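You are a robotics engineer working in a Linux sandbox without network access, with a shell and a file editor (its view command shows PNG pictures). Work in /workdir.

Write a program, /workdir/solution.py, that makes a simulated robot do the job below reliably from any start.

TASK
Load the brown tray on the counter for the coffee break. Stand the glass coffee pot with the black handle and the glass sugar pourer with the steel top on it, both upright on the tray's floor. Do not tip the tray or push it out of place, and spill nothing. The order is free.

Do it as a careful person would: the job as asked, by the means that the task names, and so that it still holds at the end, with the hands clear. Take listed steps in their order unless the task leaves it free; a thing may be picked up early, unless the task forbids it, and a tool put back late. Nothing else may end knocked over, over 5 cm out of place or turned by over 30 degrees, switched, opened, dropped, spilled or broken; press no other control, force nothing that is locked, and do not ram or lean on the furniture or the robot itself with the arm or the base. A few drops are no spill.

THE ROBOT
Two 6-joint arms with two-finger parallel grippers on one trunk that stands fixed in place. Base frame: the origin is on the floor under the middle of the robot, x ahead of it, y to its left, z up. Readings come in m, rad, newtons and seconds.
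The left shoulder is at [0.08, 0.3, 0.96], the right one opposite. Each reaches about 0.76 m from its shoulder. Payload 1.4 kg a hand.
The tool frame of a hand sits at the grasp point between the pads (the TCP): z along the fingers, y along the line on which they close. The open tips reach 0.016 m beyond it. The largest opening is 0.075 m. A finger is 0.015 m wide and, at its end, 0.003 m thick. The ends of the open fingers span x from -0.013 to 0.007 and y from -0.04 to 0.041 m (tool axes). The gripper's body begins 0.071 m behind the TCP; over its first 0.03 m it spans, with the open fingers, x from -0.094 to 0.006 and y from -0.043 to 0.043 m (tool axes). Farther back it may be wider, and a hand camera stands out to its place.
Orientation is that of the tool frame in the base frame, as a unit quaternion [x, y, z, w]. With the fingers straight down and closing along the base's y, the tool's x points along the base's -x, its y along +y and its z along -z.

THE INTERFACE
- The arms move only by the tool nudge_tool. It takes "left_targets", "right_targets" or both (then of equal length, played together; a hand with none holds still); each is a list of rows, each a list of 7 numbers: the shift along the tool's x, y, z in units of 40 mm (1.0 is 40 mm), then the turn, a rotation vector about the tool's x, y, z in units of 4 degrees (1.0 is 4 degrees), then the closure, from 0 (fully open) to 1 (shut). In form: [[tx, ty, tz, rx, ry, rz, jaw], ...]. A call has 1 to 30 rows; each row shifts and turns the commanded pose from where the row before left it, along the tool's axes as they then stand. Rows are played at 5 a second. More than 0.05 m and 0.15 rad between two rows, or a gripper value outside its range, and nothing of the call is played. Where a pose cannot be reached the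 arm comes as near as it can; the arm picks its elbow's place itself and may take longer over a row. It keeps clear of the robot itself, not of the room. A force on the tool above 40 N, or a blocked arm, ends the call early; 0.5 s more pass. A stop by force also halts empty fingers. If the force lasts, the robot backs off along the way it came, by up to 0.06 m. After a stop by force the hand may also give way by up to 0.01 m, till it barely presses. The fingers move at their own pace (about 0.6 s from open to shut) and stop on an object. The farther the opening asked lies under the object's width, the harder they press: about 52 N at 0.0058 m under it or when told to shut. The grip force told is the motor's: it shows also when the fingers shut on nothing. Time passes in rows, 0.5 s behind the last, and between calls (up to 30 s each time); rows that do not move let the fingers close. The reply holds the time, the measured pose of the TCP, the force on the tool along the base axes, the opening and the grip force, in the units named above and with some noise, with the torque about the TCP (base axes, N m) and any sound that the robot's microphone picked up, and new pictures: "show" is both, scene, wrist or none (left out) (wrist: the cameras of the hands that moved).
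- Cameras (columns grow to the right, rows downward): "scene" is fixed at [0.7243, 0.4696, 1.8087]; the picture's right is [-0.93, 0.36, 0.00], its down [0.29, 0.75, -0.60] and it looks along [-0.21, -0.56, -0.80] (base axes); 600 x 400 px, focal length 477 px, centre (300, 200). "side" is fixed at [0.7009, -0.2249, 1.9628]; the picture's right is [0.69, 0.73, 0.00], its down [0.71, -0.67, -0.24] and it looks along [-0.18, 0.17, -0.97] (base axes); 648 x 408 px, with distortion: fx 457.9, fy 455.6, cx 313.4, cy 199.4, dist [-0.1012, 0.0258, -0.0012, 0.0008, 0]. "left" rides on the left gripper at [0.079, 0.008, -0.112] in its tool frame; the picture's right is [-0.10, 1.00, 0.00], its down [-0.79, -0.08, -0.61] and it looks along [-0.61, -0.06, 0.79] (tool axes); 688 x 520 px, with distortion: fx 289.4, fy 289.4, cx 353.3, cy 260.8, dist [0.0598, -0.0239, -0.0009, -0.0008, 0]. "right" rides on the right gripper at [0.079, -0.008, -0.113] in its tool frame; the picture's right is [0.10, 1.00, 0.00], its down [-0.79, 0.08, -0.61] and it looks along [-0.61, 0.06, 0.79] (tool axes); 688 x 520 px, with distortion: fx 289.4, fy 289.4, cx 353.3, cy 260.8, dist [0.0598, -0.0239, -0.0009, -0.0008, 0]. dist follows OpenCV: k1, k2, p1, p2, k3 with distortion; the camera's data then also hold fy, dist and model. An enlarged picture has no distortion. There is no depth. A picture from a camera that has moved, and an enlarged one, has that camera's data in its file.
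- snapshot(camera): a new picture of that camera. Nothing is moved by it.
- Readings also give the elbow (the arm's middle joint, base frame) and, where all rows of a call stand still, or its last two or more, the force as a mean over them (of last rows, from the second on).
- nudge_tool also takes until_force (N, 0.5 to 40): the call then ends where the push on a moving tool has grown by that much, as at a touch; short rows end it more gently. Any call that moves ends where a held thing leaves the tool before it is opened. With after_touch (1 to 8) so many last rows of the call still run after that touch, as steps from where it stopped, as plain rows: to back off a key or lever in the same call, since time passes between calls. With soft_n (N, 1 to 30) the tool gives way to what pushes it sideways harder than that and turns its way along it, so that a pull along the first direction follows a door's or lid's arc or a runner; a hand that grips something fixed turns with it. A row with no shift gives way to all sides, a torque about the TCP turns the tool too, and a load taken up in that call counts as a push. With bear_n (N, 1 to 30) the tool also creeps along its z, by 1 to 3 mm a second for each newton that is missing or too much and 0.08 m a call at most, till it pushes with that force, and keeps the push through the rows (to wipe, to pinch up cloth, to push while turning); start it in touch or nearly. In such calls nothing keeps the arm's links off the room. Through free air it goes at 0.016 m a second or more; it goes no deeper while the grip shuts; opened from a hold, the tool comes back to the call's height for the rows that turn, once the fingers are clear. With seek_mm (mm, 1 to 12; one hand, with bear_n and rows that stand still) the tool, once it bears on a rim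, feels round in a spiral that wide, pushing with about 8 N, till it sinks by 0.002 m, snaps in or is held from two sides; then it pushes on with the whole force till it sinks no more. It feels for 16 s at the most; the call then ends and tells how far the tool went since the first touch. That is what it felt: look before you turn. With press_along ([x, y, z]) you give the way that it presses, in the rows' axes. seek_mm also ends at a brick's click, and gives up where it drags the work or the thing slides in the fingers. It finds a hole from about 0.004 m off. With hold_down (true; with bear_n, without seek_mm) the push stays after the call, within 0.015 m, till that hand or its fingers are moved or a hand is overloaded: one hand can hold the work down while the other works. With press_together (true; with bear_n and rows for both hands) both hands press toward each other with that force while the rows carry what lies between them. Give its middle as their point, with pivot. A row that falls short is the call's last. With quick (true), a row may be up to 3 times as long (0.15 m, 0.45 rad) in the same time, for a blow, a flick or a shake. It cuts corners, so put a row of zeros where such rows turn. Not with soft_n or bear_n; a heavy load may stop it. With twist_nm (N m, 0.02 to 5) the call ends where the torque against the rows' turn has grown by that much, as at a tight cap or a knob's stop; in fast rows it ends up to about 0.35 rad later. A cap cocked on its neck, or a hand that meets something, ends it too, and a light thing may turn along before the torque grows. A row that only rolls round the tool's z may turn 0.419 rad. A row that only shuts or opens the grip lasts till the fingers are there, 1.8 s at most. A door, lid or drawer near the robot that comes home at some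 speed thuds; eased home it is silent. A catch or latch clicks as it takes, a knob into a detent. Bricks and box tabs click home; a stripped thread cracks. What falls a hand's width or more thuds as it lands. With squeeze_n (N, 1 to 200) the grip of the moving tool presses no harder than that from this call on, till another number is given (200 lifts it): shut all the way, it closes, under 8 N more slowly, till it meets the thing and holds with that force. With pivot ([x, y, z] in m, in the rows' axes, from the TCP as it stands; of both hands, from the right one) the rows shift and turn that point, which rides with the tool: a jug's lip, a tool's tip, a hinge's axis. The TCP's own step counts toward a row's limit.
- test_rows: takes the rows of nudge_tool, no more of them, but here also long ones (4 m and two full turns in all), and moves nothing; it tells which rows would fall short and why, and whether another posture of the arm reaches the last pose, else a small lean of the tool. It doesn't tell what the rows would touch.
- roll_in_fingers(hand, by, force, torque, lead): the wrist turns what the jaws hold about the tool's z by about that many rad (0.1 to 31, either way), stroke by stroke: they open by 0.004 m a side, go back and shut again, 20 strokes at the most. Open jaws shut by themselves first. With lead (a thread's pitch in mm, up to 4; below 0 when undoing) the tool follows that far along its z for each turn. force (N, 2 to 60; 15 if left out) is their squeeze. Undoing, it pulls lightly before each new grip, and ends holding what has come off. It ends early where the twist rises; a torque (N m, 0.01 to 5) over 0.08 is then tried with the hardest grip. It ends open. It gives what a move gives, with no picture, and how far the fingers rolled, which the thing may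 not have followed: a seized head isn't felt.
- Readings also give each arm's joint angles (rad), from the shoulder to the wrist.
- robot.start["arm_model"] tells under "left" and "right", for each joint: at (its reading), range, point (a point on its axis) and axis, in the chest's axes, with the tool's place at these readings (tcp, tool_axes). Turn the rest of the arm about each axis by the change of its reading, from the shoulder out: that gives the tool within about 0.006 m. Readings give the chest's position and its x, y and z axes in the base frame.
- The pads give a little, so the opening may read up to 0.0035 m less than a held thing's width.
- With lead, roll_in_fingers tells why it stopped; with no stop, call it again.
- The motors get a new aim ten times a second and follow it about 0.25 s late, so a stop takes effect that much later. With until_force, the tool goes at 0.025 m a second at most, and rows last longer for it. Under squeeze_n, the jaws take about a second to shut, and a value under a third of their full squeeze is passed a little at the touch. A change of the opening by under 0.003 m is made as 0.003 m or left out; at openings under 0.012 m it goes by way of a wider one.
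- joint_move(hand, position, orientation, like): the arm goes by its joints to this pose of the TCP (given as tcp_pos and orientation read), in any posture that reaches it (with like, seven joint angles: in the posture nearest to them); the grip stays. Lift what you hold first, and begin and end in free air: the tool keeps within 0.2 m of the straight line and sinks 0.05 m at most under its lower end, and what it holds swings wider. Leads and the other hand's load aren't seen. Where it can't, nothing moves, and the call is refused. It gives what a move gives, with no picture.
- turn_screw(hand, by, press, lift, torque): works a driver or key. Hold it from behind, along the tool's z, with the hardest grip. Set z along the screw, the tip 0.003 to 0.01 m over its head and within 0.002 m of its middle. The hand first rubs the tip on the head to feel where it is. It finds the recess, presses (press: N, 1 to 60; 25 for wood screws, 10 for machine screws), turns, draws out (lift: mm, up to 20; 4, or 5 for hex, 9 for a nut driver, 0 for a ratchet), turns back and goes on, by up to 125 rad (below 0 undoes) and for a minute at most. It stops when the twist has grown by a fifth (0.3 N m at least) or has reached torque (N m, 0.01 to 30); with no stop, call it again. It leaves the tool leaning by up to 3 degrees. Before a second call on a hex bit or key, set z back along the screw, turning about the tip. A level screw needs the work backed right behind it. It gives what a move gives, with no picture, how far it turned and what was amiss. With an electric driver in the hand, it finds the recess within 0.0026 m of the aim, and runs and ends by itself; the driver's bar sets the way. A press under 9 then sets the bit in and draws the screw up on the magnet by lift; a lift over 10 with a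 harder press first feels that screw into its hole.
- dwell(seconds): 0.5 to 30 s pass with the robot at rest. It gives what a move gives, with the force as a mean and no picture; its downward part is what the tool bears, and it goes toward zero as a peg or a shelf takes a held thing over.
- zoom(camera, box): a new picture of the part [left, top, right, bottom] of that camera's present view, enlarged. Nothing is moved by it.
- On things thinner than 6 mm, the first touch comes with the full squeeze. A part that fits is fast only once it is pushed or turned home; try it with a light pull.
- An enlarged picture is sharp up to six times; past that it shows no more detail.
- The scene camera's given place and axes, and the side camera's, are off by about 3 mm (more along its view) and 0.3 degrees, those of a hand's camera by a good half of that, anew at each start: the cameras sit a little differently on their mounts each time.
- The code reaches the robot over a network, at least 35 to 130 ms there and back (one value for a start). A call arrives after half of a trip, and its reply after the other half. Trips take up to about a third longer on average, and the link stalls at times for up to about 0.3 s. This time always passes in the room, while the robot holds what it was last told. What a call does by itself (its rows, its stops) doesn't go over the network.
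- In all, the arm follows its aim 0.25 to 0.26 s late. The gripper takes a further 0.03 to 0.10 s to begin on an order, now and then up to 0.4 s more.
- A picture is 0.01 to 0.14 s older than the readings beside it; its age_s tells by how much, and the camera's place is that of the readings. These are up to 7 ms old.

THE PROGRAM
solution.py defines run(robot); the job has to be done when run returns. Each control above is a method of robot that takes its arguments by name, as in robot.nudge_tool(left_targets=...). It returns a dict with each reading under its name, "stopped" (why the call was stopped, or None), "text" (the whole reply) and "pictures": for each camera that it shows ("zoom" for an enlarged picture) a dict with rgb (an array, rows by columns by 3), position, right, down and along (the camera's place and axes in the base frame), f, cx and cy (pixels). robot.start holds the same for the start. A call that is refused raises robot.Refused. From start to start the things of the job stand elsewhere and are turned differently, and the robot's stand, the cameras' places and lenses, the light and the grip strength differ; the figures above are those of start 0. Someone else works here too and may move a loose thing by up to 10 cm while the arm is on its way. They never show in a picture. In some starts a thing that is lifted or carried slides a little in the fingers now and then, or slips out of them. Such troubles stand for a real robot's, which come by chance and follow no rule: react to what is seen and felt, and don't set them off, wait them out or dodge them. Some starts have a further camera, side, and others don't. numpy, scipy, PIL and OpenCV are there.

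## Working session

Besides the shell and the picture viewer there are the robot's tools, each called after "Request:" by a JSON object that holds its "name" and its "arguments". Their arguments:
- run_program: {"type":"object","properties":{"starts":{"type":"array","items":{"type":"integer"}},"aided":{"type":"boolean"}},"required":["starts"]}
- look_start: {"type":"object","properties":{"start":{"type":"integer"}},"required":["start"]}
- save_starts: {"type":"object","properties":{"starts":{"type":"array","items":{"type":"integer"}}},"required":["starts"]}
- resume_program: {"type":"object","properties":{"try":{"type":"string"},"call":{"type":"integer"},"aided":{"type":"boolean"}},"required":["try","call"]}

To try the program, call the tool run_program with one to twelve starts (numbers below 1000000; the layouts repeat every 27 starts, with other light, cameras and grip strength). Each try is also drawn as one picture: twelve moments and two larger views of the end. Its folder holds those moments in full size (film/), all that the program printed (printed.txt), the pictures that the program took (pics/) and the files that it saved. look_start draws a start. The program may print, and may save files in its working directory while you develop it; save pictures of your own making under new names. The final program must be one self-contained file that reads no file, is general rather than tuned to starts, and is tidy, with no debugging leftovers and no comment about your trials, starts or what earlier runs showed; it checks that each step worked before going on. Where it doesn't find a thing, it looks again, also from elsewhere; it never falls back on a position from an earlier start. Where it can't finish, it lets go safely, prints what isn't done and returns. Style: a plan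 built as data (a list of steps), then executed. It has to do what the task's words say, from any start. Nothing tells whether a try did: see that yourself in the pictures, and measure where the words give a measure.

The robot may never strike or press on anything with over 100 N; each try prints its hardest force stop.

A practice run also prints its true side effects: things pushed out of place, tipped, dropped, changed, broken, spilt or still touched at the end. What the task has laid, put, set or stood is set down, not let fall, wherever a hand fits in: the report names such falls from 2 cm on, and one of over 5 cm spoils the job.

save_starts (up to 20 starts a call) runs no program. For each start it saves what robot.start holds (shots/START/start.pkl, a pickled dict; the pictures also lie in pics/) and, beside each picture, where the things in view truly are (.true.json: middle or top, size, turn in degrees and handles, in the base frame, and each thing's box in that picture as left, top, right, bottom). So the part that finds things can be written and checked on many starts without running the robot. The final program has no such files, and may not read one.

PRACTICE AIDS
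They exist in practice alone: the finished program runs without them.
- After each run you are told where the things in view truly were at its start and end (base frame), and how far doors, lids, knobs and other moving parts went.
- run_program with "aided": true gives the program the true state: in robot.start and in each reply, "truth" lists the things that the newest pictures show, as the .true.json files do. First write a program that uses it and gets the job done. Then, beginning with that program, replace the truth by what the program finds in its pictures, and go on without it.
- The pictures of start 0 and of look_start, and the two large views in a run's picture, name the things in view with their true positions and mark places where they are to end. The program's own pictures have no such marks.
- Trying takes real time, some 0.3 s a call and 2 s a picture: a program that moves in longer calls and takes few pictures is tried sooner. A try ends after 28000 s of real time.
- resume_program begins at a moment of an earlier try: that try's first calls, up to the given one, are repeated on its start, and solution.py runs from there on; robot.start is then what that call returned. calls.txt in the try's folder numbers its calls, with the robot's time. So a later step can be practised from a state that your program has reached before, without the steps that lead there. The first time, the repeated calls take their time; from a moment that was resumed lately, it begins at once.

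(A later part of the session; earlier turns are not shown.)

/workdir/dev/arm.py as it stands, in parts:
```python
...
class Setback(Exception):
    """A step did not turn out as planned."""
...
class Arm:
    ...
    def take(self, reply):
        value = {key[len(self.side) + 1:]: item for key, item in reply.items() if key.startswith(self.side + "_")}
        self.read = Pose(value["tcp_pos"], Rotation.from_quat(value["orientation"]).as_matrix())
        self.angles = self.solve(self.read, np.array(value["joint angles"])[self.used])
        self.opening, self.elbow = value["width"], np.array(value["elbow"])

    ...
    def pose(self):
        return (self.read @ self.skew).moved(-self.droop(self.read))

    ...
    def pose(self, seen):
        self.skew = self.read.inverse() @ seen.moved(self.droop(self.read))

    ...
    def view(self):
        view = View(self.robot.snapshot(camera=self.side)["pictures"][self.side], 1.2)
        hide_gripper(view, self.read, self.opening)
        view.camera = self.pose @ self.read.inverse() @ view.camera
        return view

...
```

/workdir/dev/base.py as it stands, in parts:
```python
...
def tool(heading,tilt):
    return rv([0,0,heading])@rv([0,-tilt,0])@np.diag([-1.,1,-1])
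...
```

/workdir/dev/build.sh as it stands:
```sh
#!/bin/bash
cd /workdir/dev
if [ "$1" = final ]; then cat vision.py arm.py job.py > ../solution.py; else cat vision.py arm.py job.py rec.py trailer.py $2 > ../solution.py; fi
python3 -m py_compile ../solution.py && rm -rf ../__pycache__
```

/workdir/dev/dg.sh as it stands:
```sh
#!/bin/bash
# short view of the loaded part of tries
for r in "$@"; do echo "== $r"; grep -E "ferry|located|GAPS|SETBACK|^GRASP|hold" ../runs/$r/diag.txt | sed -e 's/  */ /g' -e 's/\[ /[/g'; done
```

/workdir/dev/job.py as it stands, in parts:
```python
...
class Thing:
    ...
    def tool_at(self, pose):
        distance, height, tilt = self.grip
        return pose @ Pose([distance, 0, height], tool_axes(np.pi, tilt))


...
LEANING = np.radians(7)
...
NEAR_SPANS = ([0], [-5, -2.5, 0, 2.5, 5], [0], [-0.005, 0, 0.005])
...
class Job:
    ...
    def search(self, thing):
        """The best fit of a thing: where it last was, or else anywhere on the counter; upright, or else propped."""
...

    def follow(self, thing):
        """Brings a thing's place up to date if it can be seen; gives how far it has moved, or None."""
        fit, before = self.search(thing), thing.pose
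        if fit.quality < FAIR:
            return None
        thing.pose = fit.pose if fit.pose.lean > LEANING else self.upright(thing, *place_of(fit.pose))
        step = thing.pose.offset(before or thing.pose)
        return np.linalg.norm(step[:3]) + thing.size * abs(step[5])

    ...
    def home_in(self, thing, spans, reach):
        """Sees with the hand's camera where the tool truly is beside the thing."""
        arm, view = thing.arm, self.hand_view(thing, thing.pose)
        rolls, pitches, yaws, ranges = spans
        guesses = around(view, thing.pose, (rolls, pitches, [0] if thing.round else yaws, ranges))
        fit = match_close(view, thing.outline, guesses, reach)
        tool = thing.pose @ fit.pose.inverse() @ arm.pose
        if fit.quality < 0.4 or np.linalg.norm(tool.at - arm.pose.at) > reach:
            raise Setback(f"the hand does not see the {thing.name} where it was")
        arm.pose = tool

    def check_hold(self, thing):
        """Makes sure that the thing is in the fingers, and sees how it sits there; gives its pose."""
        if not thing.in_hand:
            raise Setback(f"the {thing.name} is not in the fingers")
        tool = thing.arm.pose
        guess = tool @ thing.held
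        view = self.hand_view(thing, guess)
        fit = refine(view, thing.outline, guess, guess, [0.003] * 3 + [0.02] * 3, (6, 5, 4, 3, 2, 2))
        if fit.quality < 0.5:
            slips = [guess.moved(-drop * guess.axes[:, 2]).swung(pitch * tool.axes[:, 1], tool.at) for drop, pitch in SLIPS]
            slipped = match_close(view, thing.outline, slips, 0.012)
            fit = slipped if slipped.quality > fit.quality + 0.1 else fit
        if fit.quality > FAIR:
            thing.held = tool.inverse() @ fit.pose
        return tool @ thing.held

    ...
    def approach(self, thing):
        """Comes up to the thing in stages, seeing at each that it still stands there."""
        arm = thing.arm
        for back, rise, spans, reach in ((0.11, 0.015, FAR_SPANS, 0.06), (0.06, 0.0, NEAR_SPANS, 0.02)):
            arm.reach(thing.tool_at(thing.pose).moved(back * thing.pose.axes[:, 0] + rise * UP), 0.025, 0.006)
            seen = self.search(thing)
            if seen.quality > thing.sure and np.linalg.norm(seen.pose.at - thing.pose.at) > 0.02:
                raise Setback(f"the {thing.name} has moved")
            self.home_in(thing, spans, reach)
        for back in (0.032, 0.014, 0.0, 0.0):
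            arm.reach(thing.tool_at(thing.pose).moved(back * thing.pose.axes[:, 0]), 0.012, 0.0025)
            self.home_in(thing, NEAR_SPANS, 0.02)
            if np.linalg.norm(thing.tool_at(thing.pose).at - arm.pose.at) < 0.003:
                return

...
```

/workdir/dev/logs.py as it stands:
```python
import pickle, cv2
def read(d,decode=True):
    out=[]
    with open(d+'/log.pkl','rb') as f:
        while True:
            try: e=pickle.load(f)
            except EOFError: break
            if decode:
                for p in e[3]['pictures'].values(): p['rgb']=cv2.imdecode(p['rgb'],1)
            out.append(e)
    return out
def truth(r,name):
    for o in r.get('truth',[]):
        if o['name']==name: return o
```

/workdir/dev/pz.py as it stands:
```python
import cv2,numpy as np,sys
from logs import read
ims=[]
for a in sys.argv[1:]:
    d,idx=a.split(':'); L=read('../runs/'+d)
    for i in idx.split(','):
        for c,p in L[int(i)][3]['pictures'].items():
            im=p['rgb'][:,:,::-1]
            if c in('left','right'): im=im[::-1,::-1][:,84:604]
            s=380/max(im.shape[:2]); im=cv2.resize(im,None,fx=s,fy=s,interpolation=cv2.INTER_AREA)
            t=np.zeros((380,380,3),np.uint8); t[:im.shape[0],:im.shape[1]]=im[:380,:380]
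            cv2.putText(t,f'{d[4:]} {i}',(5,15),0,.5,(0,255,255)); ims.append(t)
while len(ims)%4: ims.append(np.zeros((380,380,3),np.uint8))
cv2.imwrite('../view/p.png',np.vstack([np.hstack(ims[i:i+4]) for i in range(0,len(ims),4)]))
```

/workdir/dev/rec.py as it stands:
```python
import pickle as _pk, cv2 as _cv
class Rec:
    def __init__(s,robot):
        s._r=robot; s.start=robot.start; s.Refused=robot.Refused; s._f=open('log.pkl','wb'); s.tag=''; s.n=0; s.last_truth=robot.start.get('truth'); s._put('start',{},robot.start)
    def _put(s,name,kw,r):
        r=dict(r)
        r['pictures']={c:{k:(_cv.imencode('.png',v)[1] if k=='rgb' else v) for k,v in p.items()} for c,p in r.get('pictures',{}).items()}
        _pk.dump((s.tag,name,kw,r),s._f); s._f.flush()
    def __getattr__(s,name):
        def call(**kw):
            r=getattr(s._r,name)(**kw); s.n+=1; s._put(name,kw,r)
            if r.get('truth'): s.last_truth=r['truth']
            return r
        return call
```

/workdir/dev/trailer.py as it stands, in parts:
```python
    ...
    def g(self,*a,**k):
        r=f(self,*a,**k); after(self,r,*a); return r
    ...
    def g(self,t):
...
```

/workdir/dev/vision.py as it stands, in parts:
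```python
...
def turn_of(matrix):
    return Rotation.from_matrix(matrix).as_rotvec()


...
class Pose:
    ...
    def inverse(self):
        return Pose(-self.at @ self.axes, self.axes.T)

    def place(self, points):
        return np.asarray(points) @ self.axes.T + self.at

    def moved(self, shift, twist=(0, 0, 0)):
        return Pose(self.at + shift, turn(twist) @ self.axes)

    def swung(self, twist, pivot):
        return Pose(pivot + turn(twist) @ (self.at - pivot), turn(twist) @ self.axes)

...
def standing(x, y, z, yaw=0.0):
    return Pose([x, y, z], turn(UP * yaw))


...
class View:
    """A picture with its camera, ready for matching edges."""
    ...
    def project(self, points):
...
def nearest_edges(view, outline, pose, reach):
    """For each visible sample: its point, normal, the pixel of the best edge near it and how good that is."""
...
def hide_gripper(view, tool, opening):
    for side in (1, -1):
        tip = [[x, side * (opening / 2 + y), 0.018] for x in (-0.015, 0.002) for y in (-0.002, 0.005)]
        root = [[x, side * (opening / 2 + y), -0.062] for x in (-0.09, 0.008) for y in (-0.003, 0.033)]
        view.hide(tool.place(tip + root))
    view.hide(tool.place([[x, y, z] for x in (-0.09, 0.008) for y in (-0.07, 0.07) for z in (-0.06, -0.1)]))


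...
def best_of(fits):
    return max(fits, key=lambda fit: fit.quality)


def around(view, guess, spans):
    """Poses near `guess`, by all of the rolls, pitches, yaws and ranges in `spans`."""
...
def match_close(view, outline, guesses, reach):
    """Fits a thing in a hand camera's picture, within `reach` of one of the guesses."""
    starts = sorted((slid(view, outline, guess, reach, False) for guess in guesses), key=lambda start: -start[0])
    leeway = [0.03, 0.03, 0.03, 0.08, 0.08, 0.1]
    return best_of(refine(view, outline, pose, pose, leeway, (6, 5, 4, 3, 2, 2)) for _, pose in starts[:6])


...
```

```bash
cd /workdir/dev && for r in 030_start16 030_start26 030_start21; do echo "== $r"; awk '/ON RIM/{p=1} /^CHOOSE sugar/{p=0} p' ../runs/$r/diag.txt | grep -vE "move miss|sight tray|sight sugar|^[A-Z_]* (coffee|sugar| #)" | sed -e 's/  */ /g' -e 's/\[ /[/g' | cut -c1-130; done; ./dg.sh 030_start26 | tail -14
```

```text
== 030_start16
ON RIM 0.03
 sight coffee pot [0.16, 0.21] err [-5.5 -4.2 -15.5] yaw 22.4 lean 0.2/20 foot 0.908
 sight coffee pot [0.27, 0.43] err [-10. 26.3 -0.7] yaw 2.8 lean 18.6/20 foot 0.908
 sight coffee pot [0.18, 0.15] err [0.6 54.6 -0.7] yaw 71.4 lean 18.8/20 foot 0.908
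 sight coffee pot [0.18, 0.25] err [0.7 -373.1 -19.5] yaw 62.3 lean 0.4/20 foot 0.908
 sight coffee pot [0.29, 0.34] err [-9.8 -10.6 -15.5] yaw 0.2 lean 0.1/20 foot 0.908
 sight coffee pot [0.1, 0.15] err [110.8 -374.8 -19.5] yaw 81.4 lean 0.7/20 foot 0.908
 sight coffee pot [0.29, 0.35] err [-9.6 -10.8 -15.5] yaw 0.1 lean 0.1/20 foot 0.908
 sight coffee pot [0.24, 0.47] err [-8.2 14.8 -6.4] yaw 1.1 lean 13.2/20 foot 0.908
 sight coffee pot [0.18, 0.17] err [11.5 -42.2 -6.4] yaw 17.4 lean 13.1/20 foot 0.908
 grip (0.065, 0.107, 72) spot [670.1 6.6] 158
 sight coffee pot [0.2, 0.35] err [-9.8 -10.6 -15.5] yaw 0.2 lean 0.1/20 foot 0.908
 sight coffee pot [0.25, 0.46] err [-10.3 21.2 -3.2] yaw 2.3 lean 16.2/20 foot 0.908
 sight coffee pot [0.16, 0.11] err [13. 32.5 -3.2] yaw 58.6 lean 16.3/20 foot 0.908
 home [0.62] skew [-14.6 -4.8 20.4 -3.2 3.4 3. ]
 sight coffee pot [0.21, 0.35] err [-10.1 -10.7 -15.5] yaw 0.3 lean 0.2/20 foot 0.908
 sight coffee pot [0.27, 0.46] err [-10.4 21.2 -3.2] yaw 2.4 lean 16.2/20 foot 0.908
 sight coffee pot [0.12, 0.16] err [-11. 38.1 -3.2] yaw -18.2 lean 15.7/20 foot 0.908
 home [0.57] skew [-16.3 -5.5 17.6 -3.6 3.9 2.9]
 home [0.56] skew [-15.8 -4.9 15.2 -3.5 3.8 3.1]
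 home [0.62] skew [-15.6 -4.8 14.3 -3.7 3.7 3. ]
 home [0.55] skew [-15.3 -4.8 13.9 -3.4 3.9 3.1]
 hold L0.29 0.64 d [0. 0. 0. 0. 0.] w 0.0161 err [-8.1 10.7 -6.8] yaw 1.6 lean 9.7/17 foot 0.910
 ferry miss [-1.3 0.3 -3. 0.5 0.6 -0.2] dr 13 len 30 #100
 hold L0.25 0.5 d [-12.3 2.3 -4.7 0.5 4.8] w 0.0161 err [-13.4 -3.8 -6.2] yaw 0.7 lean 4.2/7 foot 0.912
 sight coffee pot [0.24, 0.37] err [-13.7 -3.9 -1.3] yaw -0.9 lean 4.0/7 foot 0.912
 located err [-13.7 -3.9 -1.3] yaw 0.7 lean 4.2/7 foot 0.912 to spot [10. -1.3]
 GAPS planned [16.1 16.7] true [11.2 10.1] other 310 tray err [1.3 1.3 0. ] yaw 
 ferry miss [-1.1 1.6 -9.3 0.9 1.2 -0.1] dr 10 len 10 #104
 hold L0.19 0.49 d [-15.8 5.8 -8. 2.3 6.7] w 0.0159 err [-16.3 -1.1 -3.4] yaw -0.1 lean 5.7/8 foot 0.912
 sight coffee pot [0.23, 0.38] err [-15.6 -1.9 -0.7] yaw -1.8 lean 5.5/7 foot 0.912
 located err [-15.6 -1.9 -0.7] yaw -0.1 lean 5.7/7 foot 0.912 to spot [11.7 -1.8]
 hold L0.48 0.48 d [0.4 0.1 -0.3 -0. -0. ] w 0.0159 err [-10.2 -6.8 0. ] yaw 0.1 lean 1.3/9 foot 0.904
 sight coffee pot [0.25, 0.35] err [-10.7 -7.1 -3.2] yaw -1.4 lean 1.2/9 foot 0.904
 located err [-10.7 -7.1 -3.2] yaw 0.1 lean 1.3/9 foot 0.904 to spot [10.8 1.4]
 GAPS planned [16.1 16.7] true [15. 9.7] other 310 tray err [1.3 1.3 0. ] yaw 
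 sight coffee pot [0.71, 0.66] err [-0.8 0.7 -0.5] yaw 0.1 lean 0.1/0 foot 0.914
== 030_start26
ON RIM -0.03
 sight coffee pot [0.17, 0.15] err [6.5 -6. -16.5] yaw -18.0 lean 0.2/25 foot 0.904
 sight coffee pot [0.1, 0.16] err [-13.9 -10. 4.6] yaw 68.4 lean 20.9/25 foot 0.904
 sight coffee pot [0.52, 0.72] err [0.7 -31.2 4.6] yaw 0.4 lean 22.3/25 foot 0.904
 grip (0.065, 0.107, 72) spot [660.9 -20.3] 163
 sight coffee pot [0.2, 0.16] err [6.3 -5.7 -16.5] yaw -74.8 lean 0.1/25 foot 0.904
 sight coffee pot [0.11, 0.16] err [-13. -10.2 4.2] yaw 69.2 lean 20.6/25 foot 0.904
 sight coffee pot [0.53, 0.73] err [1.1 -30.8 4.2] yaw 0.5 lean 22.2/25 foot 0.904
 home [0.75] skew [-3.1 -4.4 -5.5 4. -0.1 1.9]
 sight coffee pot [0.2, 0.16] err [6.6 -6. -16.5] yaw -64.1 lean 0.3/25 foot 0.904
 sight coffee pot [0.13, 0.17] err [-13.2 -10.4 4.2] yaw 69.3 lean 20.5/25 foot 0.904
 sight coffee pot [0.52, 0.66] err [0.6 -30.3 4.2] yaw 0.5 lean 22.1/25 foot 0.904
 home [0.73] skew [-3.1 -5.8 -5. 3.8 0.3 1.7]
 home [0.72] skew [-2.2 -6.3 -4.8 3.8 0.5 1.9]
 home [0.71] skew [-2. -6.6 -4.7 3.5 0.5 2. ]
 home [0.7] skew [-1.6 -6.7 -3.9 3.4 0.9 1.8]
 home [0.69] skew [-1.8 -6.5 -4.3 3.7 0.9 2. ]
 hold L0.21 0.41 d [0. 0. 0. 0. 0.] w 0.0157 err [5.4 -25. -2.9] yaw 5.8 lean 22.3/25 foot 0.904
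 ferry miss [-0.8 1.3 -2.7 0.3 0.5 0.2] dr 20 len 73 #86
 hold L0.37 0.41 d [1.2 -0.1 0.4 -0.6 0.6] w 0.0157 err [-2.1 6.3 -8.9] yaw 4.3 lean 0.9/10 foot 0.910
 sight coffee pot [0.28, 0.43] err [4.7 -2.7 -11.6] yaw 4.0 lean 1.0/10 foot 0.910
 located err [4.7 -2.7 -11.6] yaw 4.3 lean 0.9/10 foot 0.910 to spot [-9.9 11.2]
 GAPS planned [16.5 15.7] true [12.5 29.9] other 140 tray err [0.1 -5. 0. ] y
 ferry miss [0. 0.8 0.1 0.1 0.4 0.2] dr -14 len 15 #90
 hold L0.38 0.43 d [0.2 -0.5 0.5 0. 0.2] w 0.0157 err [4.8 -2.1 -11.7] yaw 3.6 lean 0.2/9 foot 0.911
 sight coffee pot [0.3, 0.4] err [5.7 -3. -12.3] yaw 3.6 lean 0.1/9 foot 0.911
 located err [5.7 -3. -12.3] yaw 3.6 lean 0.2/9 foot 0.911 to spot [-1.8 2.4]
 GAPS planned [16.5 15.7] true [20.5 20. ] other 150 tray err [0.1 -5. 0. ] y
 sight coffee pot [0.67, 0.6] err [-3.3 -4.4 -0.5] yaw 0.6 lean 0.2/0 foot 0.914
== 030_start21
ON RIM 0.008
 sight coffee pot [0.13, 0.14] err [-17.7 8. -19.5] yaw 18.7 lean 0.1/20 foot 0.903
 sight coffee pot [0.21, 0.13] err [25.2 19.5 0.7] yaw 66.4 lean 25.0/20 foot 0.903
 sight coffee pot [0.54, 0.63] err [-10. 30.7 0.7] yaw 0.6 lean 22.7/20 foot 0.903
 grip (0.065, 0.107, 72) spot [643.6 -45.6] 167
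 sight coffee pot [0.16, 0.14] err [-19.6 31.9 -19.5] yaw -15.2 lean 0.4/20 foot 0.903
 sight coffee pot [0.18, 0.12] err [19.5 24.1 0.5] yaw 67.3 lean 24.2/20 foot 0.903
 sight coffee pot [0.52, 0.4] err [-10.4 36.5 0.5] yaw 1.8 lean 23.6/20 foot 0.903
 home [0.65] skew [-1.8 2.8 3.8 7.2 4.6 -0.8]
 sight coffee pot [0.15, 0.17] err [-25.1 8.4 -19.5] yaw -11.0 lean 0.6/20 foot 0.903
 sight coffee pot [0.14, 0.15] err [-30. 9.5 0.5] yaw -5.1 lean 23.9/20 foot 0.903
 sight coffee pot [0.37, 0.4] err [-8.8 34.4 0.5] yaw 1.4 lean 23.7/20 foot 0.903
 sight coffee pot [0.15, 0.1] err [133. -477.8 -23.5] yaw -35.2 lean 0.2/20 foot 0.903
 sight coffee pot [0.19, 0.35] err [-0.9 -18.3 -19.5] yaw -2.5 lean 0.2/20 foot 0.903
 sight coffee pot [0.16, 0.54] err [33.9 -11.5 -8. ] yaw -5.4 lean 16.6/20 foot 0.903
 sight coffee pot [0.1, 0.14] err [-19.4 -20.6 -8. ] yaw 25.3 lean 15.4/20 foot 0.903
 SETBACK the coffee pot has moved [] err [-10. 30.7 0.7] yaw 0.6 lean 22.7/20 foot 0.903
 sight coffee pot [0.16, 0.17] err [-25. 8.5 -19.5] yaw -10.9 lean 0.7/20 foot 0.903
 sight coffee pot [0.18, 0.17] err [19.6 23.7 0.5] yaw 66.9 lean 24.3/20 foot 0.903
 sight coffee pot [0.56, 0.38] err [-9.7 35.3 0.5] yaw 1.8 lean 23.1/20 foot 0.903
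 grip (0.065, 0.107, 72) spot [643.7 -45.6] 167
 sight coffee pot [0.14, 0.14] err [-12.8 8.3 -19.5] yaw 1.2 lean 0.4/20 foot 0.903
 sight coffee pot [0.22, 0.22] err [23. 23.4 2. ] yaw 70.1 lean 25.9/20 foot 0.903
 sight coffee pot [0.39, 0.53] err [-10.7 35.2 2. ] yaw 2.9 lean 24.6/20 foot 0.903
 home [0.55] skew [-0.6 4.4 -6.1 6.5 1.4 0.3]
 sight coffee pot [0.18, 0.15] err [-35.3 55.9 -19.5] yaw -13.5 lean 0.2/20 foot 0.903
 sight coffee pot [0.2, 0.09] err [-38.9 56.3 2. ] yaw -70.4 lean 25.6/20 foot 0.903
 sight coffee pot [0.34, 0.53] err [-11.1 32.1 2. ] yaw 1.2 lean 24.6/20 foot 0.903
 home [0.51] skew [-0.6 4.8 -7.4 6.5 1.4 0.2]
 home [0.47] skew [-0.7 5.1 -8.4 6.7 1.4 0.2]
 home [0.52] skew [0.4 5.8 -9.3 6.7 1.6 0.3]
 home [0.54] skew [0.6 5.7 -8.9 6.5 1.4 0.4]
 hold L0.23 0.55 d [0. 0. 0. 0. 0.] w 0.0159 err [-9.9 29.9 -2.5] yaw -0.2 lean 20.6/19 foot 0.904
 ferry miss [-1.2 0. 1.3 0. 0.1 0.2] dr 25 len 73 #121
 hold L0.47 0.51 d [-0.6 0.3 -0.2 0.3 0.1] w 0.0159 err [-11. -1.3 -1.9] yaw -1.1 lean 0.2/1 foot 0.913
 sight coffee pot [0.52, 0.6] err [-3.8 0.4 -0.2] yaw -1.1 lean 0.4/1 foot 0.913
 located err [-3.8 0.4 -0.2] yaw -1.1 lean 0.2/1 foot 0.913 to spot [-7.8 -1.7]
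 GAPS planned [16.6 15.9] true [5.8 16.3] other 229 tray err [-1. -0.2 0. ] y
 ferry miss [-2.6 0. -0.6 0.3 0.2 -0.2] dr -6 len 8 #125
 hold L0.47 0.5 d [0.2 0.1 -0.1 0.1 -0. ] w 0.0159 err [-2.4 -0.1 0.4] yaw -1.5 lean 0.3/1 foot 0.912
 sight coffee pot [0.53, 0.62] err [-2.7 -0.6 -0.1] yaw -1.5 lean 0.9/1 foot 0.912
 located err [-2.7 -0.6 -0.1] yaw -1.5 lean 0.3/1 foot 0.912 to spot [-3. 0.7]
 GAPS planned [16.6 15.9] true [11.8 17. ] other 227 tray err [-1. -0.2 0. ] y
 sight coffee pot [0.67, 0.7] err [-2.6 0.8 -0.5] yaw 0.2 lean 0.1/0 foot 0.914
 ferry miss [0. 0.8 0.1 0.1 0.4 0.2] dr -14 len 15 #90
 hold L0.38 0.43 d [0.2 -0.5 0.5 0. 0.2] w 0.0157 err [4.8 -2.1 -11.7] yaw 3.6 lean 0.2/9 foot 0.911
 located err [5.7 -3. -12.3] yaw 3.6 lean 0.2/9 foot 0.911 to spot [-1.8 2.4]
 GAPS planned [16.5 15.7] true [20.5 20. ] other 150 tray err [0.1 -5. 0. ] y
GRASP sugar pourer #117
 hold L0.68 d [0. 0. 0. 0. 0.] w 0.0621 err [-0.8 -6. 0.7] yaw 0.0 lean 0.4/0 foot 0.910
 SETBACK stopped in row 18 (right hand): the held thing left the tool; the commanded pose is now the measured one [] err [35.2 -50. 0.7] yaw 0.0 lean 0.4/0 foot 0.910
GRASP sugar pourer #151
 hold L0.69 d [0. 0. 0. 0. 0.] w 0.0615 err [-1.4 -6.3 -0.6] yaw 0.0 lean 0.3/0 foot 0.910
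 ferry miss [-1.3 -0.7 -1.9 -0.2 0.3 -0.2] dr -43 len 145 #158
 hold L0.56 d [-0.6 -0.2 -0.3 0. 0.1] w 0.0615 err [-1.4 -3.3 2.1] yaw 0.0 lean 0.3/0 foot 0.914
 located err [-1.4 -3.3 0.7] yaw 0.0 lean 0.3/0 foot 0.914 to spot [-1. -0.8]
 GAPS planned [12.9 13.1] true [14.4 11.7] other 17 tray err [-0.7 -5.4 0. ] y
 GAPS planned [12.9 13.1] true [14.4 11.7] other 17 tray err [-0.7 -5.4 0. ] y
```

```bash
cd /workdir/dev && python3 - <<'EOF'
from logs import read
for d in('030_start26','030_start16'):
    L=read('../runs/'+d,False); print(d,[(i,l[0][:6]) for i,l in enumerate(L) if l[2].get('camera')=='left' and l[0][:3]!='app'])
EOF
python3 pz.py 030_start26:31,37,81,87 030_start16:31,95,101,109
```

```text
030_start26 [(31, 'grasp '), (38, 'bring_'), (81, 'grasp '), (87, 'put_in'), (91, 'correc')]
030_start16 [(33, 'grasp '), (40, 'bring_'), (95, 'grasp '), (101, 'put_in'), (105, 'correc'), (109, 'settle')]
```

View /workdir/view/p.png

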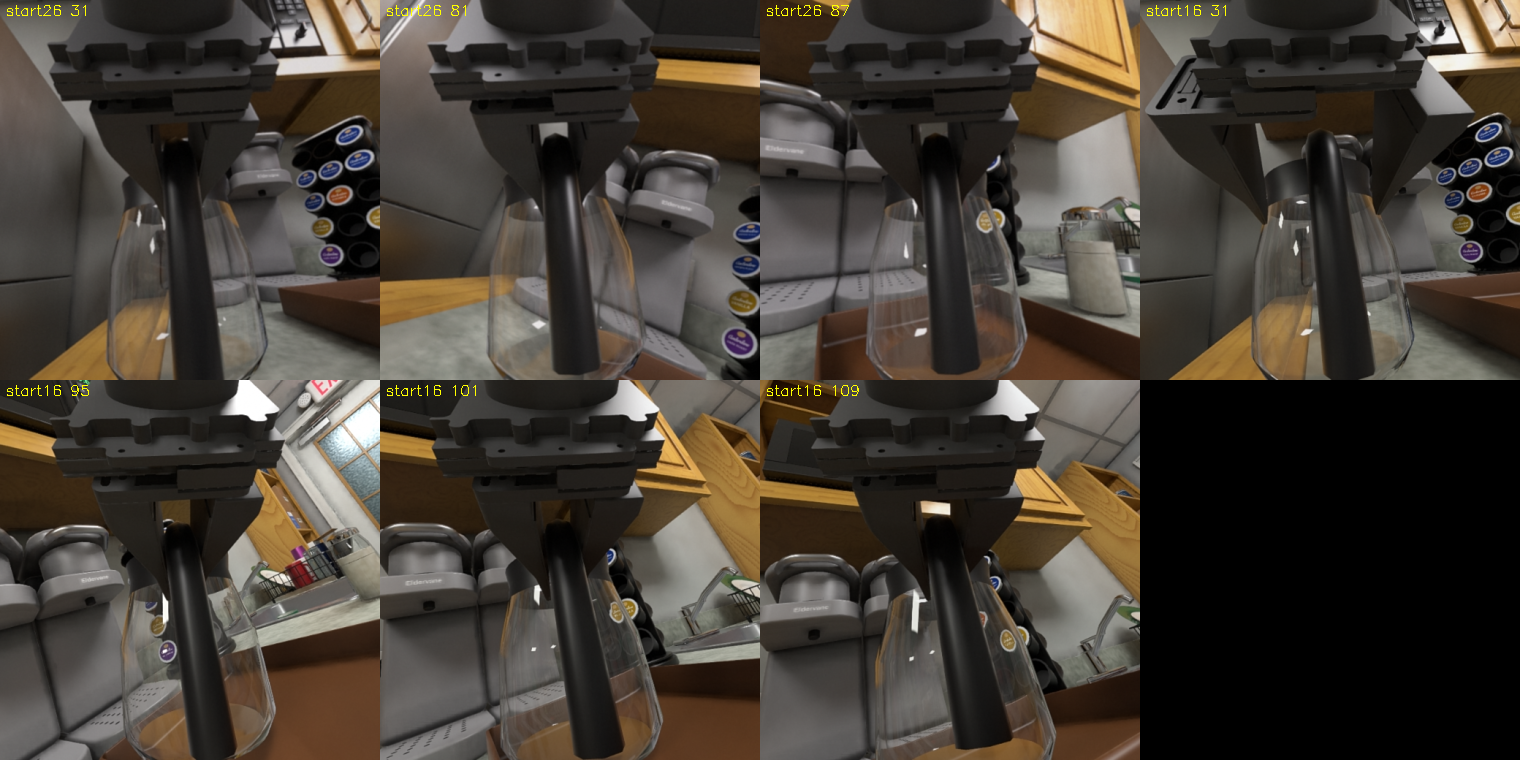

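```bash
cd /workdir/dev && for r in 030_start16 030_start26 030_start21; do echo "== $r"; awk '/^CHOOSE sugar/{exit} /home/{l=$0} /^GRASP/{print l}' ../runs/$r/diag.txt; done
cat > drawhold.py <<'EOF'
import sys
from logs import read
exec(''.join(open(f).read() for f in('vision.py','arm.py','job.py')))
np.set_printoptions(precision=1,suppress=True,linewidth=200)
ims=[]
for a in sys.argv[1:]:
    run,idx=a.split(':'); idx=[int(i) for i in idx.split(',')]
    L=read('../runs/'+run)
    class R: start=L[0][3]
    job=Job(R); thing=job.things[0]; arm=thing.arm=job.arms[0]; thing.grip=thing.grips[0]
    nominal=thing.tool_at(standing(0,0,0)).inverse()
    for i,(tag,fn,kw,r) in enumerate(L[:idx[-1]+1]):
        if fn in('nudge_tool','joint_move'): arm.take(r)
        if i in idx:
            R.snapshot=staticmethod(lambda camera:r); v=arm.view(); tool=arm.pose; g=tool@nominal
            G=[g.moved(-d*g.axes[:,2]).swung(np.radians(p)*tool.axes[:,1],tool.at).swung(np.radians(q)*g.axes[:,0],tool.at) for d in(-.01,0,.01) for p in range(-12,13,4) for q in(-6,-3,0,3,6)]
            f=match_close(v,pot_outline,G,.012)
            o=(g.inverse()@f.pose); t=thing.tool_at(standing(0,0,0)).at
            print(run,i,'q %.2f'%f.quality,'at grip',(o.place(t)-t)*1e3,'turn',np.degrees(turn_of(o.axes)))
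            im=v.rgb[:,:,::-1].copy(); im=(255*(im/255.)**.6).astype(np.uint8); im[v.hidden>0]=im[v.hidden>0]*[1,.7,.7]
            P,N,F,like=nearest_edges(v,pot_outline,f.pose,2)
            for p,l in zip(v.project(f.pose.place(P)),like): cv2.circle(im,(int(p[0]+.5),int(p[1]+.5)),2,(0,int(255*l),int(255*(1-l))),-1)
            ims.append(im[::-1,::-1][140:,180:500].copy())
cv2.imwrite('../view/p.png',np.hstack(ims))
EOF
python3 drawhold.py 030_start26:29,31,79,81,87
```

```text
== 030_start16
   home [0.58] skew [-10.   -4.9  17.6   1.1  -3.1   0.4]
   home [0.55] skew [-15.3  -4.8  13.9  -3.4   3.9   3.1]
== 030_start26
   home [0.56] skew [-3.5 -7.9 -6.6 -0.   1.2  1.7]
   home [0.69] skew [-1.8 -6.5 -4.3  3.7  0.9  2. ]
== 030_start21
   home [0.54] skew [  2.6   2.3 -10.9   3.2   1.9  -1.4]
   home [0.54] skew [ 0.6  5.7 -8.9  6.5  1.4  0.4]
030_start26 29 q 0.57 at grip [ 0.3 -1.3 -1.4] turn [-0.1  0.1  0.1]
030_start26 31 q 0.61 at grip [-5.  -1.4 -0.2] turn [-0.5 -0.6  0.7]
030_start26 79 q 0.69 at grip [-0.   1.6  2.4] turn [ 0.5  0.1 -0.1]
030_start26 81 q 0.56 at grip [-3.2 -1.6  0.8] turn [-0.6  0.2  0.2]
030_start26 87 q 0.52 at grip [-5.7 -2.   2.2] turn [-0.1 -0.1  0.3]
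```

View /workdir/view/p.png

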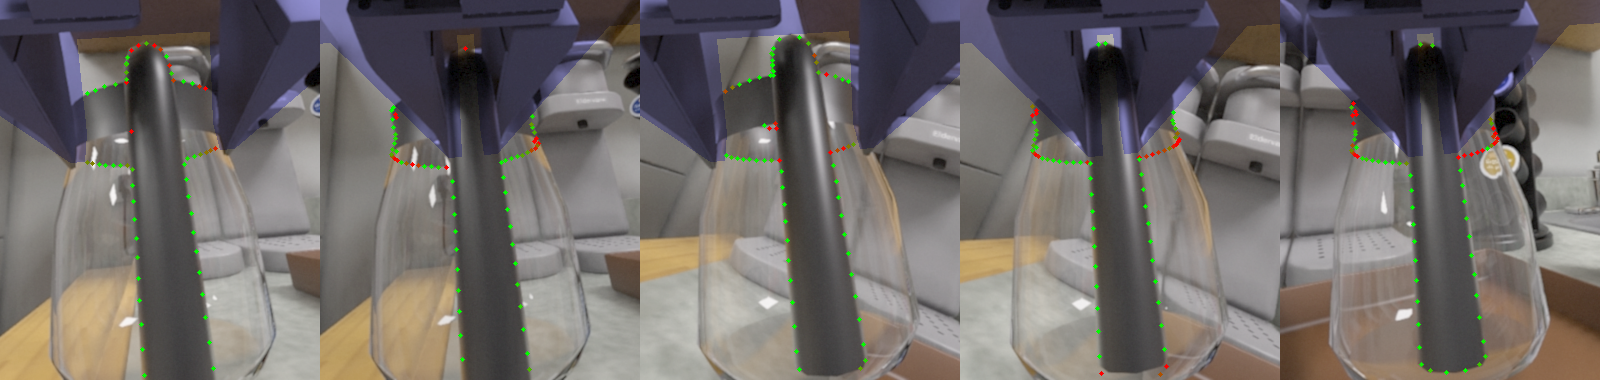

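```bash
cd /workdir/dev && python3 - <<'EOF'
s=open('job.py').read()
s=s.replace('''        """Sees with the hand's camera where the tool truly is beside the thing."""''','''        """Sees with the hand's camera where the tool truly is beside the thing, or else how the thing leans."""''')
s=s.replace('''        arm.pose = tool

''','''        if thing.pose.lean > LEANING:
            thing.pose = fit.pose
        else:
            arm.pose = tool

''')
s=s.replace('''        fit = refine(view, thing.outline, guess, guess, [0.003] * 3 + [0.02] * 3, (6, 5, 4, 3, 2, 2))
''','''        fit = best_of(refine(view, thing.outline, guess, guess, [0.003] * 3 + [0.02] * 3, reaches)
                      for reaches in ((6, 5, 4, 3, 2, 2), (16, 12, 9, 6, 4, 3, 2, 2)))
''')
s=s.replace('slipped = match_close(view, thing.outline, slips, 0.012)','slipped = match_close(view, thing.outline, slips, 0.006)')
s=s.replace('''            seen = self.search(thing)
            if seen.quality > thing.sure and np.linalg.norm(seen.pose.at - thing.pose.at) > 0.02:
                raise Setback(f"the {thing.name} has moved")
''','''            if thing.pose.lean < LEANING and self.has_moved(thing):
                raise Setback(f"the {thing.name} has moved")
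''')
s=s.replace('''    def follow(self, thing):''','''    def has_moved(self, thing):
        seen = self.search(thing)
        return seen.quality > thing.sure and np.linalg.norm(seen.pose.at - thing.pose.at) > 0.02

    def follow(self, thing):''')
open('job.py','w').write(s)
EOF
cat > holdtest.py <<'EOF'
import sys,time,glob
from logs import read
exec(''.join(open(f).read() for f in('vision.py','arm.py','job.py')))
np.set_printoptions(precision=1,suppress=True,linewidth=200)
_mc,_rf=match_close,refine; Q=[]
def match_close(*a):
    r=_mc(*a); Q.append('%.2f'%r.quality); return r
def refine(*a):
    r=_rf(*a)
    if a[4][0]==.003: Q.append('L%.2f'%r.quality)
    return r
for run in sys.argv[1:]:
    L=read('../runs/'+run); T={}
    class R: start=L[0][3]
    job=Job(R); last={}
    for i,(tag,fn,kw,r) in enumerate(L):
        for o in r.get('truth',[]): T[o['name']]=o
        if fn in('nudge_tool','joint_move'):
            for a in job.arms: a.take(r)
        if fn!='snapshot' or kw['camera'] not in('left','right'): continue
        k=int(kw['camera']=='right'); thing=job.things[k]; arm=thing.arm=job.arms[k]
        if tag.startswith('approach'): last[k]=(r,arm.read,arm.opening); continue
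        if k and len(sys.argv)>4: continue
        job.tray.pose=standing(*T['fruit tray']['centre'][:2],.91,np.radians(T['fruit tray']['yaw']))
        if tag.startswith('grasp'):
            tilt=np.degrees(np.arccos(-arm.read.axes[2,2])); thing.grip=min(thing.grips,key=lambda g:abs(g[2]-tilt)) if k else thing.grips[0]
            v=View(last[k][0]['pictures'][kw['camera']],1.2); hide_gripper(v,last[k][1],last[k][2]); g=last[k][1]@thing.tool_at(standing(0,0,0)).inverse()
            thing.held=last[k][1].inverse()@_mc(v,thing.outline,around(v,g,NEAR_SPANS),.02).pose
        R.snapshot=staticmethod(lambda camera:r); g=arm.pose@thing.held; now=job.check_hold(thing); o=g.inverse()@now; t=thing.tool_at(standing(0,0,0)).at
        print(run[4:],i,tag[:6],*Q,'at grip',(o.place(t)-t)*1e3,'turn',np.degrees(turn_of(o.axes)),'tilt',T[['glass carafe','sugar pourer'][k]]['tilt']); Q.clear()
EOF
python3 holdtest.py 029_start31 029_start7 030_start26; python3 holdtest.py 030_start16 030_start21 029_start16 029_start25
```

```text
start31 49 grasp  L0.61 L0.61 at grip [-3.  -1.4  1.2] turn [-0.1 -1.   0.1] tilt 0
start31 55 bring_ L0.34 L0.30 0.35 at grip [ 0.4 -0.3 -0.8] turn [ 0.1 -0.1 -0.2] tilt 2
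start31 63 put_in L0.31 L0.40 0.37 at grip [-3.7 -1.2  5. ] turn [ 0.  -1.1 -0.2] tilt 0
start31 90 grasp  L0.72 L0.72 at grip [ 0.1 -2.8  0.1] turn [-0.2 -0.1 -0. ] tilt 0
start31 96 put_in L0.14 L0.08 0.61 at grip [ 18.8   1.8 -54. ] turn [  1.5 -19.   -0.3] tilt 9
start31 99 correc L0.62 L0.62 at grip [ 0.  0. -0.] turn [ 0.  -0.1 -0. ] tilt 9
start7 31 grasp  L0.49 L0.49 0.53 at grip [-5.8 -0.1  2.1] turn [-0.2 -1.3 -0.4] tilt 0
start7 62 grasp  L0.54 L0.54 at grip [-2.6 -2.5 -0.1] turn [ 1.  -0.2  0.6] tilt 0
start7 68 put_in L0.36 L0.36 0.46 at grip [-0.2  0.1  0.4] turn [ 0.  -0.2 -0.5] tilt 3
start7 95 grasp  L0.71 L0.71 at grip [-0.  -1.2  0. ] turn [-0.1 -0.  -0. ] tilt 0
start7 101 put_in L0.56 L0.52 at grip [-0.6 -0.5 -0.5] turn [ 0.  -0.2  0. ] tilt 0
start26 31 grasp  L0.58 L0.57 at grip [-3.3 -0.3  0.9] turn [-0.1 -0.7  0.1] tilt 0
start26 38 bring_ L0.61 L0.60 at grip [-0.7 -0.  -0.8] turn [ 0.1 -0.2  0.2] tilt 5
start26 81 grasp  L0.21 L0.49 0.41 at grip [-2.7 -3.4  0.1] turn [-0.2 -0.7 -0.4] tilt 25
start26 87 put_in L0.46 L0.46 0.52 at grip [-1.9 -0.1 -0. ] turn [-0.3  0.1  0. ] tilt 10
start26 91 correc L0.52 L0.52 at grip [-1.   0.2  0.1] turn [-0.1  0.2  0. ] tilt 9
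start26 119 grasp  L0.68 L0.68 at grip [0.3 0.5 0.7] turn [ 0.1  0.1 -0. ] tilt 0
start26 153 grasp  L0.69 L0.69 at grip [-0.   2.2  0.4] turn [ 0.2 -0.1 -0. ] tilt 0
start26 159 put_in L0.58 L0.58 at grip [ 0.5 -0.1 -0.3] turn [-0.1 -0.1 -0. ] tilt 0
start16 33 grasp  L0.56 L0.52 at grip [-2.4 -1.3  0.4] turn [ 0.1 -0.5 -0. ] tilt 0
start16 40 bring_ L0.51 L0.49 at grip [-0.9 -0.4 -0.1] turn [-0.   0.2  0.1] tilt 4
start16 95 grasp  L0.29 L0.28 0.63 at grip [-11.1   0.5  -2. ] turn [ 2.7  1.5 -1.3] tilt 17
start16 101 put_in L0.23 L0.23 0.50 at grip [ 3.5  0.2 -0.4] turn [ 1.5 -4.3 -0.3] tilt 7
start16 105 correc L0.18 L0.14 0.43 at grip [ 1.8 -0.1  1.8] turn [ 0.2 -8.2  1. ] tilt 8
start16 109 settle L0.44 L0.49 0.49 at grip [ 1.1  0.2 -2.6] turn [-0.1  0.9  0.1] tilt 9
start21 31 grasp  L0.33 L0.57 at grip [0.6 2.4 0.2] turn [-0.  -0.2  0.3] tilt 0
start21 38 bring_ L0.57 L0.57 at grip [-0.5  0.4 -0.5] turn [-0.1  0.3  0.2] tilt 2
start21 116 grasp  L0.39 L0.43 0.55 at grip [ 1.9  3.4 -3.7] turn [ 1.5  1.2 -2.7] tilt 19
start21 122 put_in L0.50 L0.49 0.53 at grip [ 0.8 -0.3 -0.4] turn [-0.1  0.2  0.3] tilt 1
start21 126 correc L0.51 L0.51 at grip [ 0.3  0.1 -0.1] turn [-0.1  0.1  0.1] tilt 1
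start16 31 grasp  L0.54 L0.54 at grip [-2.4  0.2  0.7] turn [ 0.5 -0.5  0.2] tilt 0
start16 37 put_in L0.46 L0.46 0.45 at grip [-2.4 -0.5  0.9] turn [ 0.3 -0.5 -0.3] tilt 1
start25 31 grasp  L0.56 L0.56 at grip [-1.3 -0.7  1.3] turn [ 0.  -0.4 -0. ] tilt 0
start25 37 put_in L0.48 L0.48 0.49 at grip [ 0.2 -0.3  0.3] turn [ 0.1 -0.1 -0.1] tilt 0
```

```bash
cd /workdir/dev && ./build.sh dev && python3 mock.py "[(7,0.3),(4,0.3)]" && cat > sum.py <<'EOF'
"""One line per try: smallest true gaps, setbacks."""
import sys,glob,re,os
for d in sorted(glob.glob('../runs/%s_*'%sys.argv[1]),key=os.path.getmtime):
    t=open(d+'/diag.txt').read(); G=re.findall(r'SETTLE (\w+).*?\n(?:   .*\n)*?   GAPS planned \[(.*?)\] true \[(.*?)\] other (\S+)',t)
    F=re.findall(r'ferry miss \[(.*?)\]',t); z=[float(f.split()[2]) for f in F]
    print(d[12:],'|'.join('%s %s o%s'%(g[0][:3],'/'.join('%.0f'%float(x) for x in g[2].split()),g[3]) for g in G),'hops z',z,'tilts',re.findall(r'located.*lean (\S+)',t),[s[:40] for s in re.findall(r'SETBACK (.*)',t)])
EOF
```

```text
put_in: trouble
put_in: trouble
Both things stand on the tray.
7 30 calls 78 s [array([16., 16.]), array([17., 16.])]
bring_near: trouble
put_in: trouble
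Both things stand on the tray.
4 38 calls 100 s [array([35., 10.]), array([13., 13.])]
```

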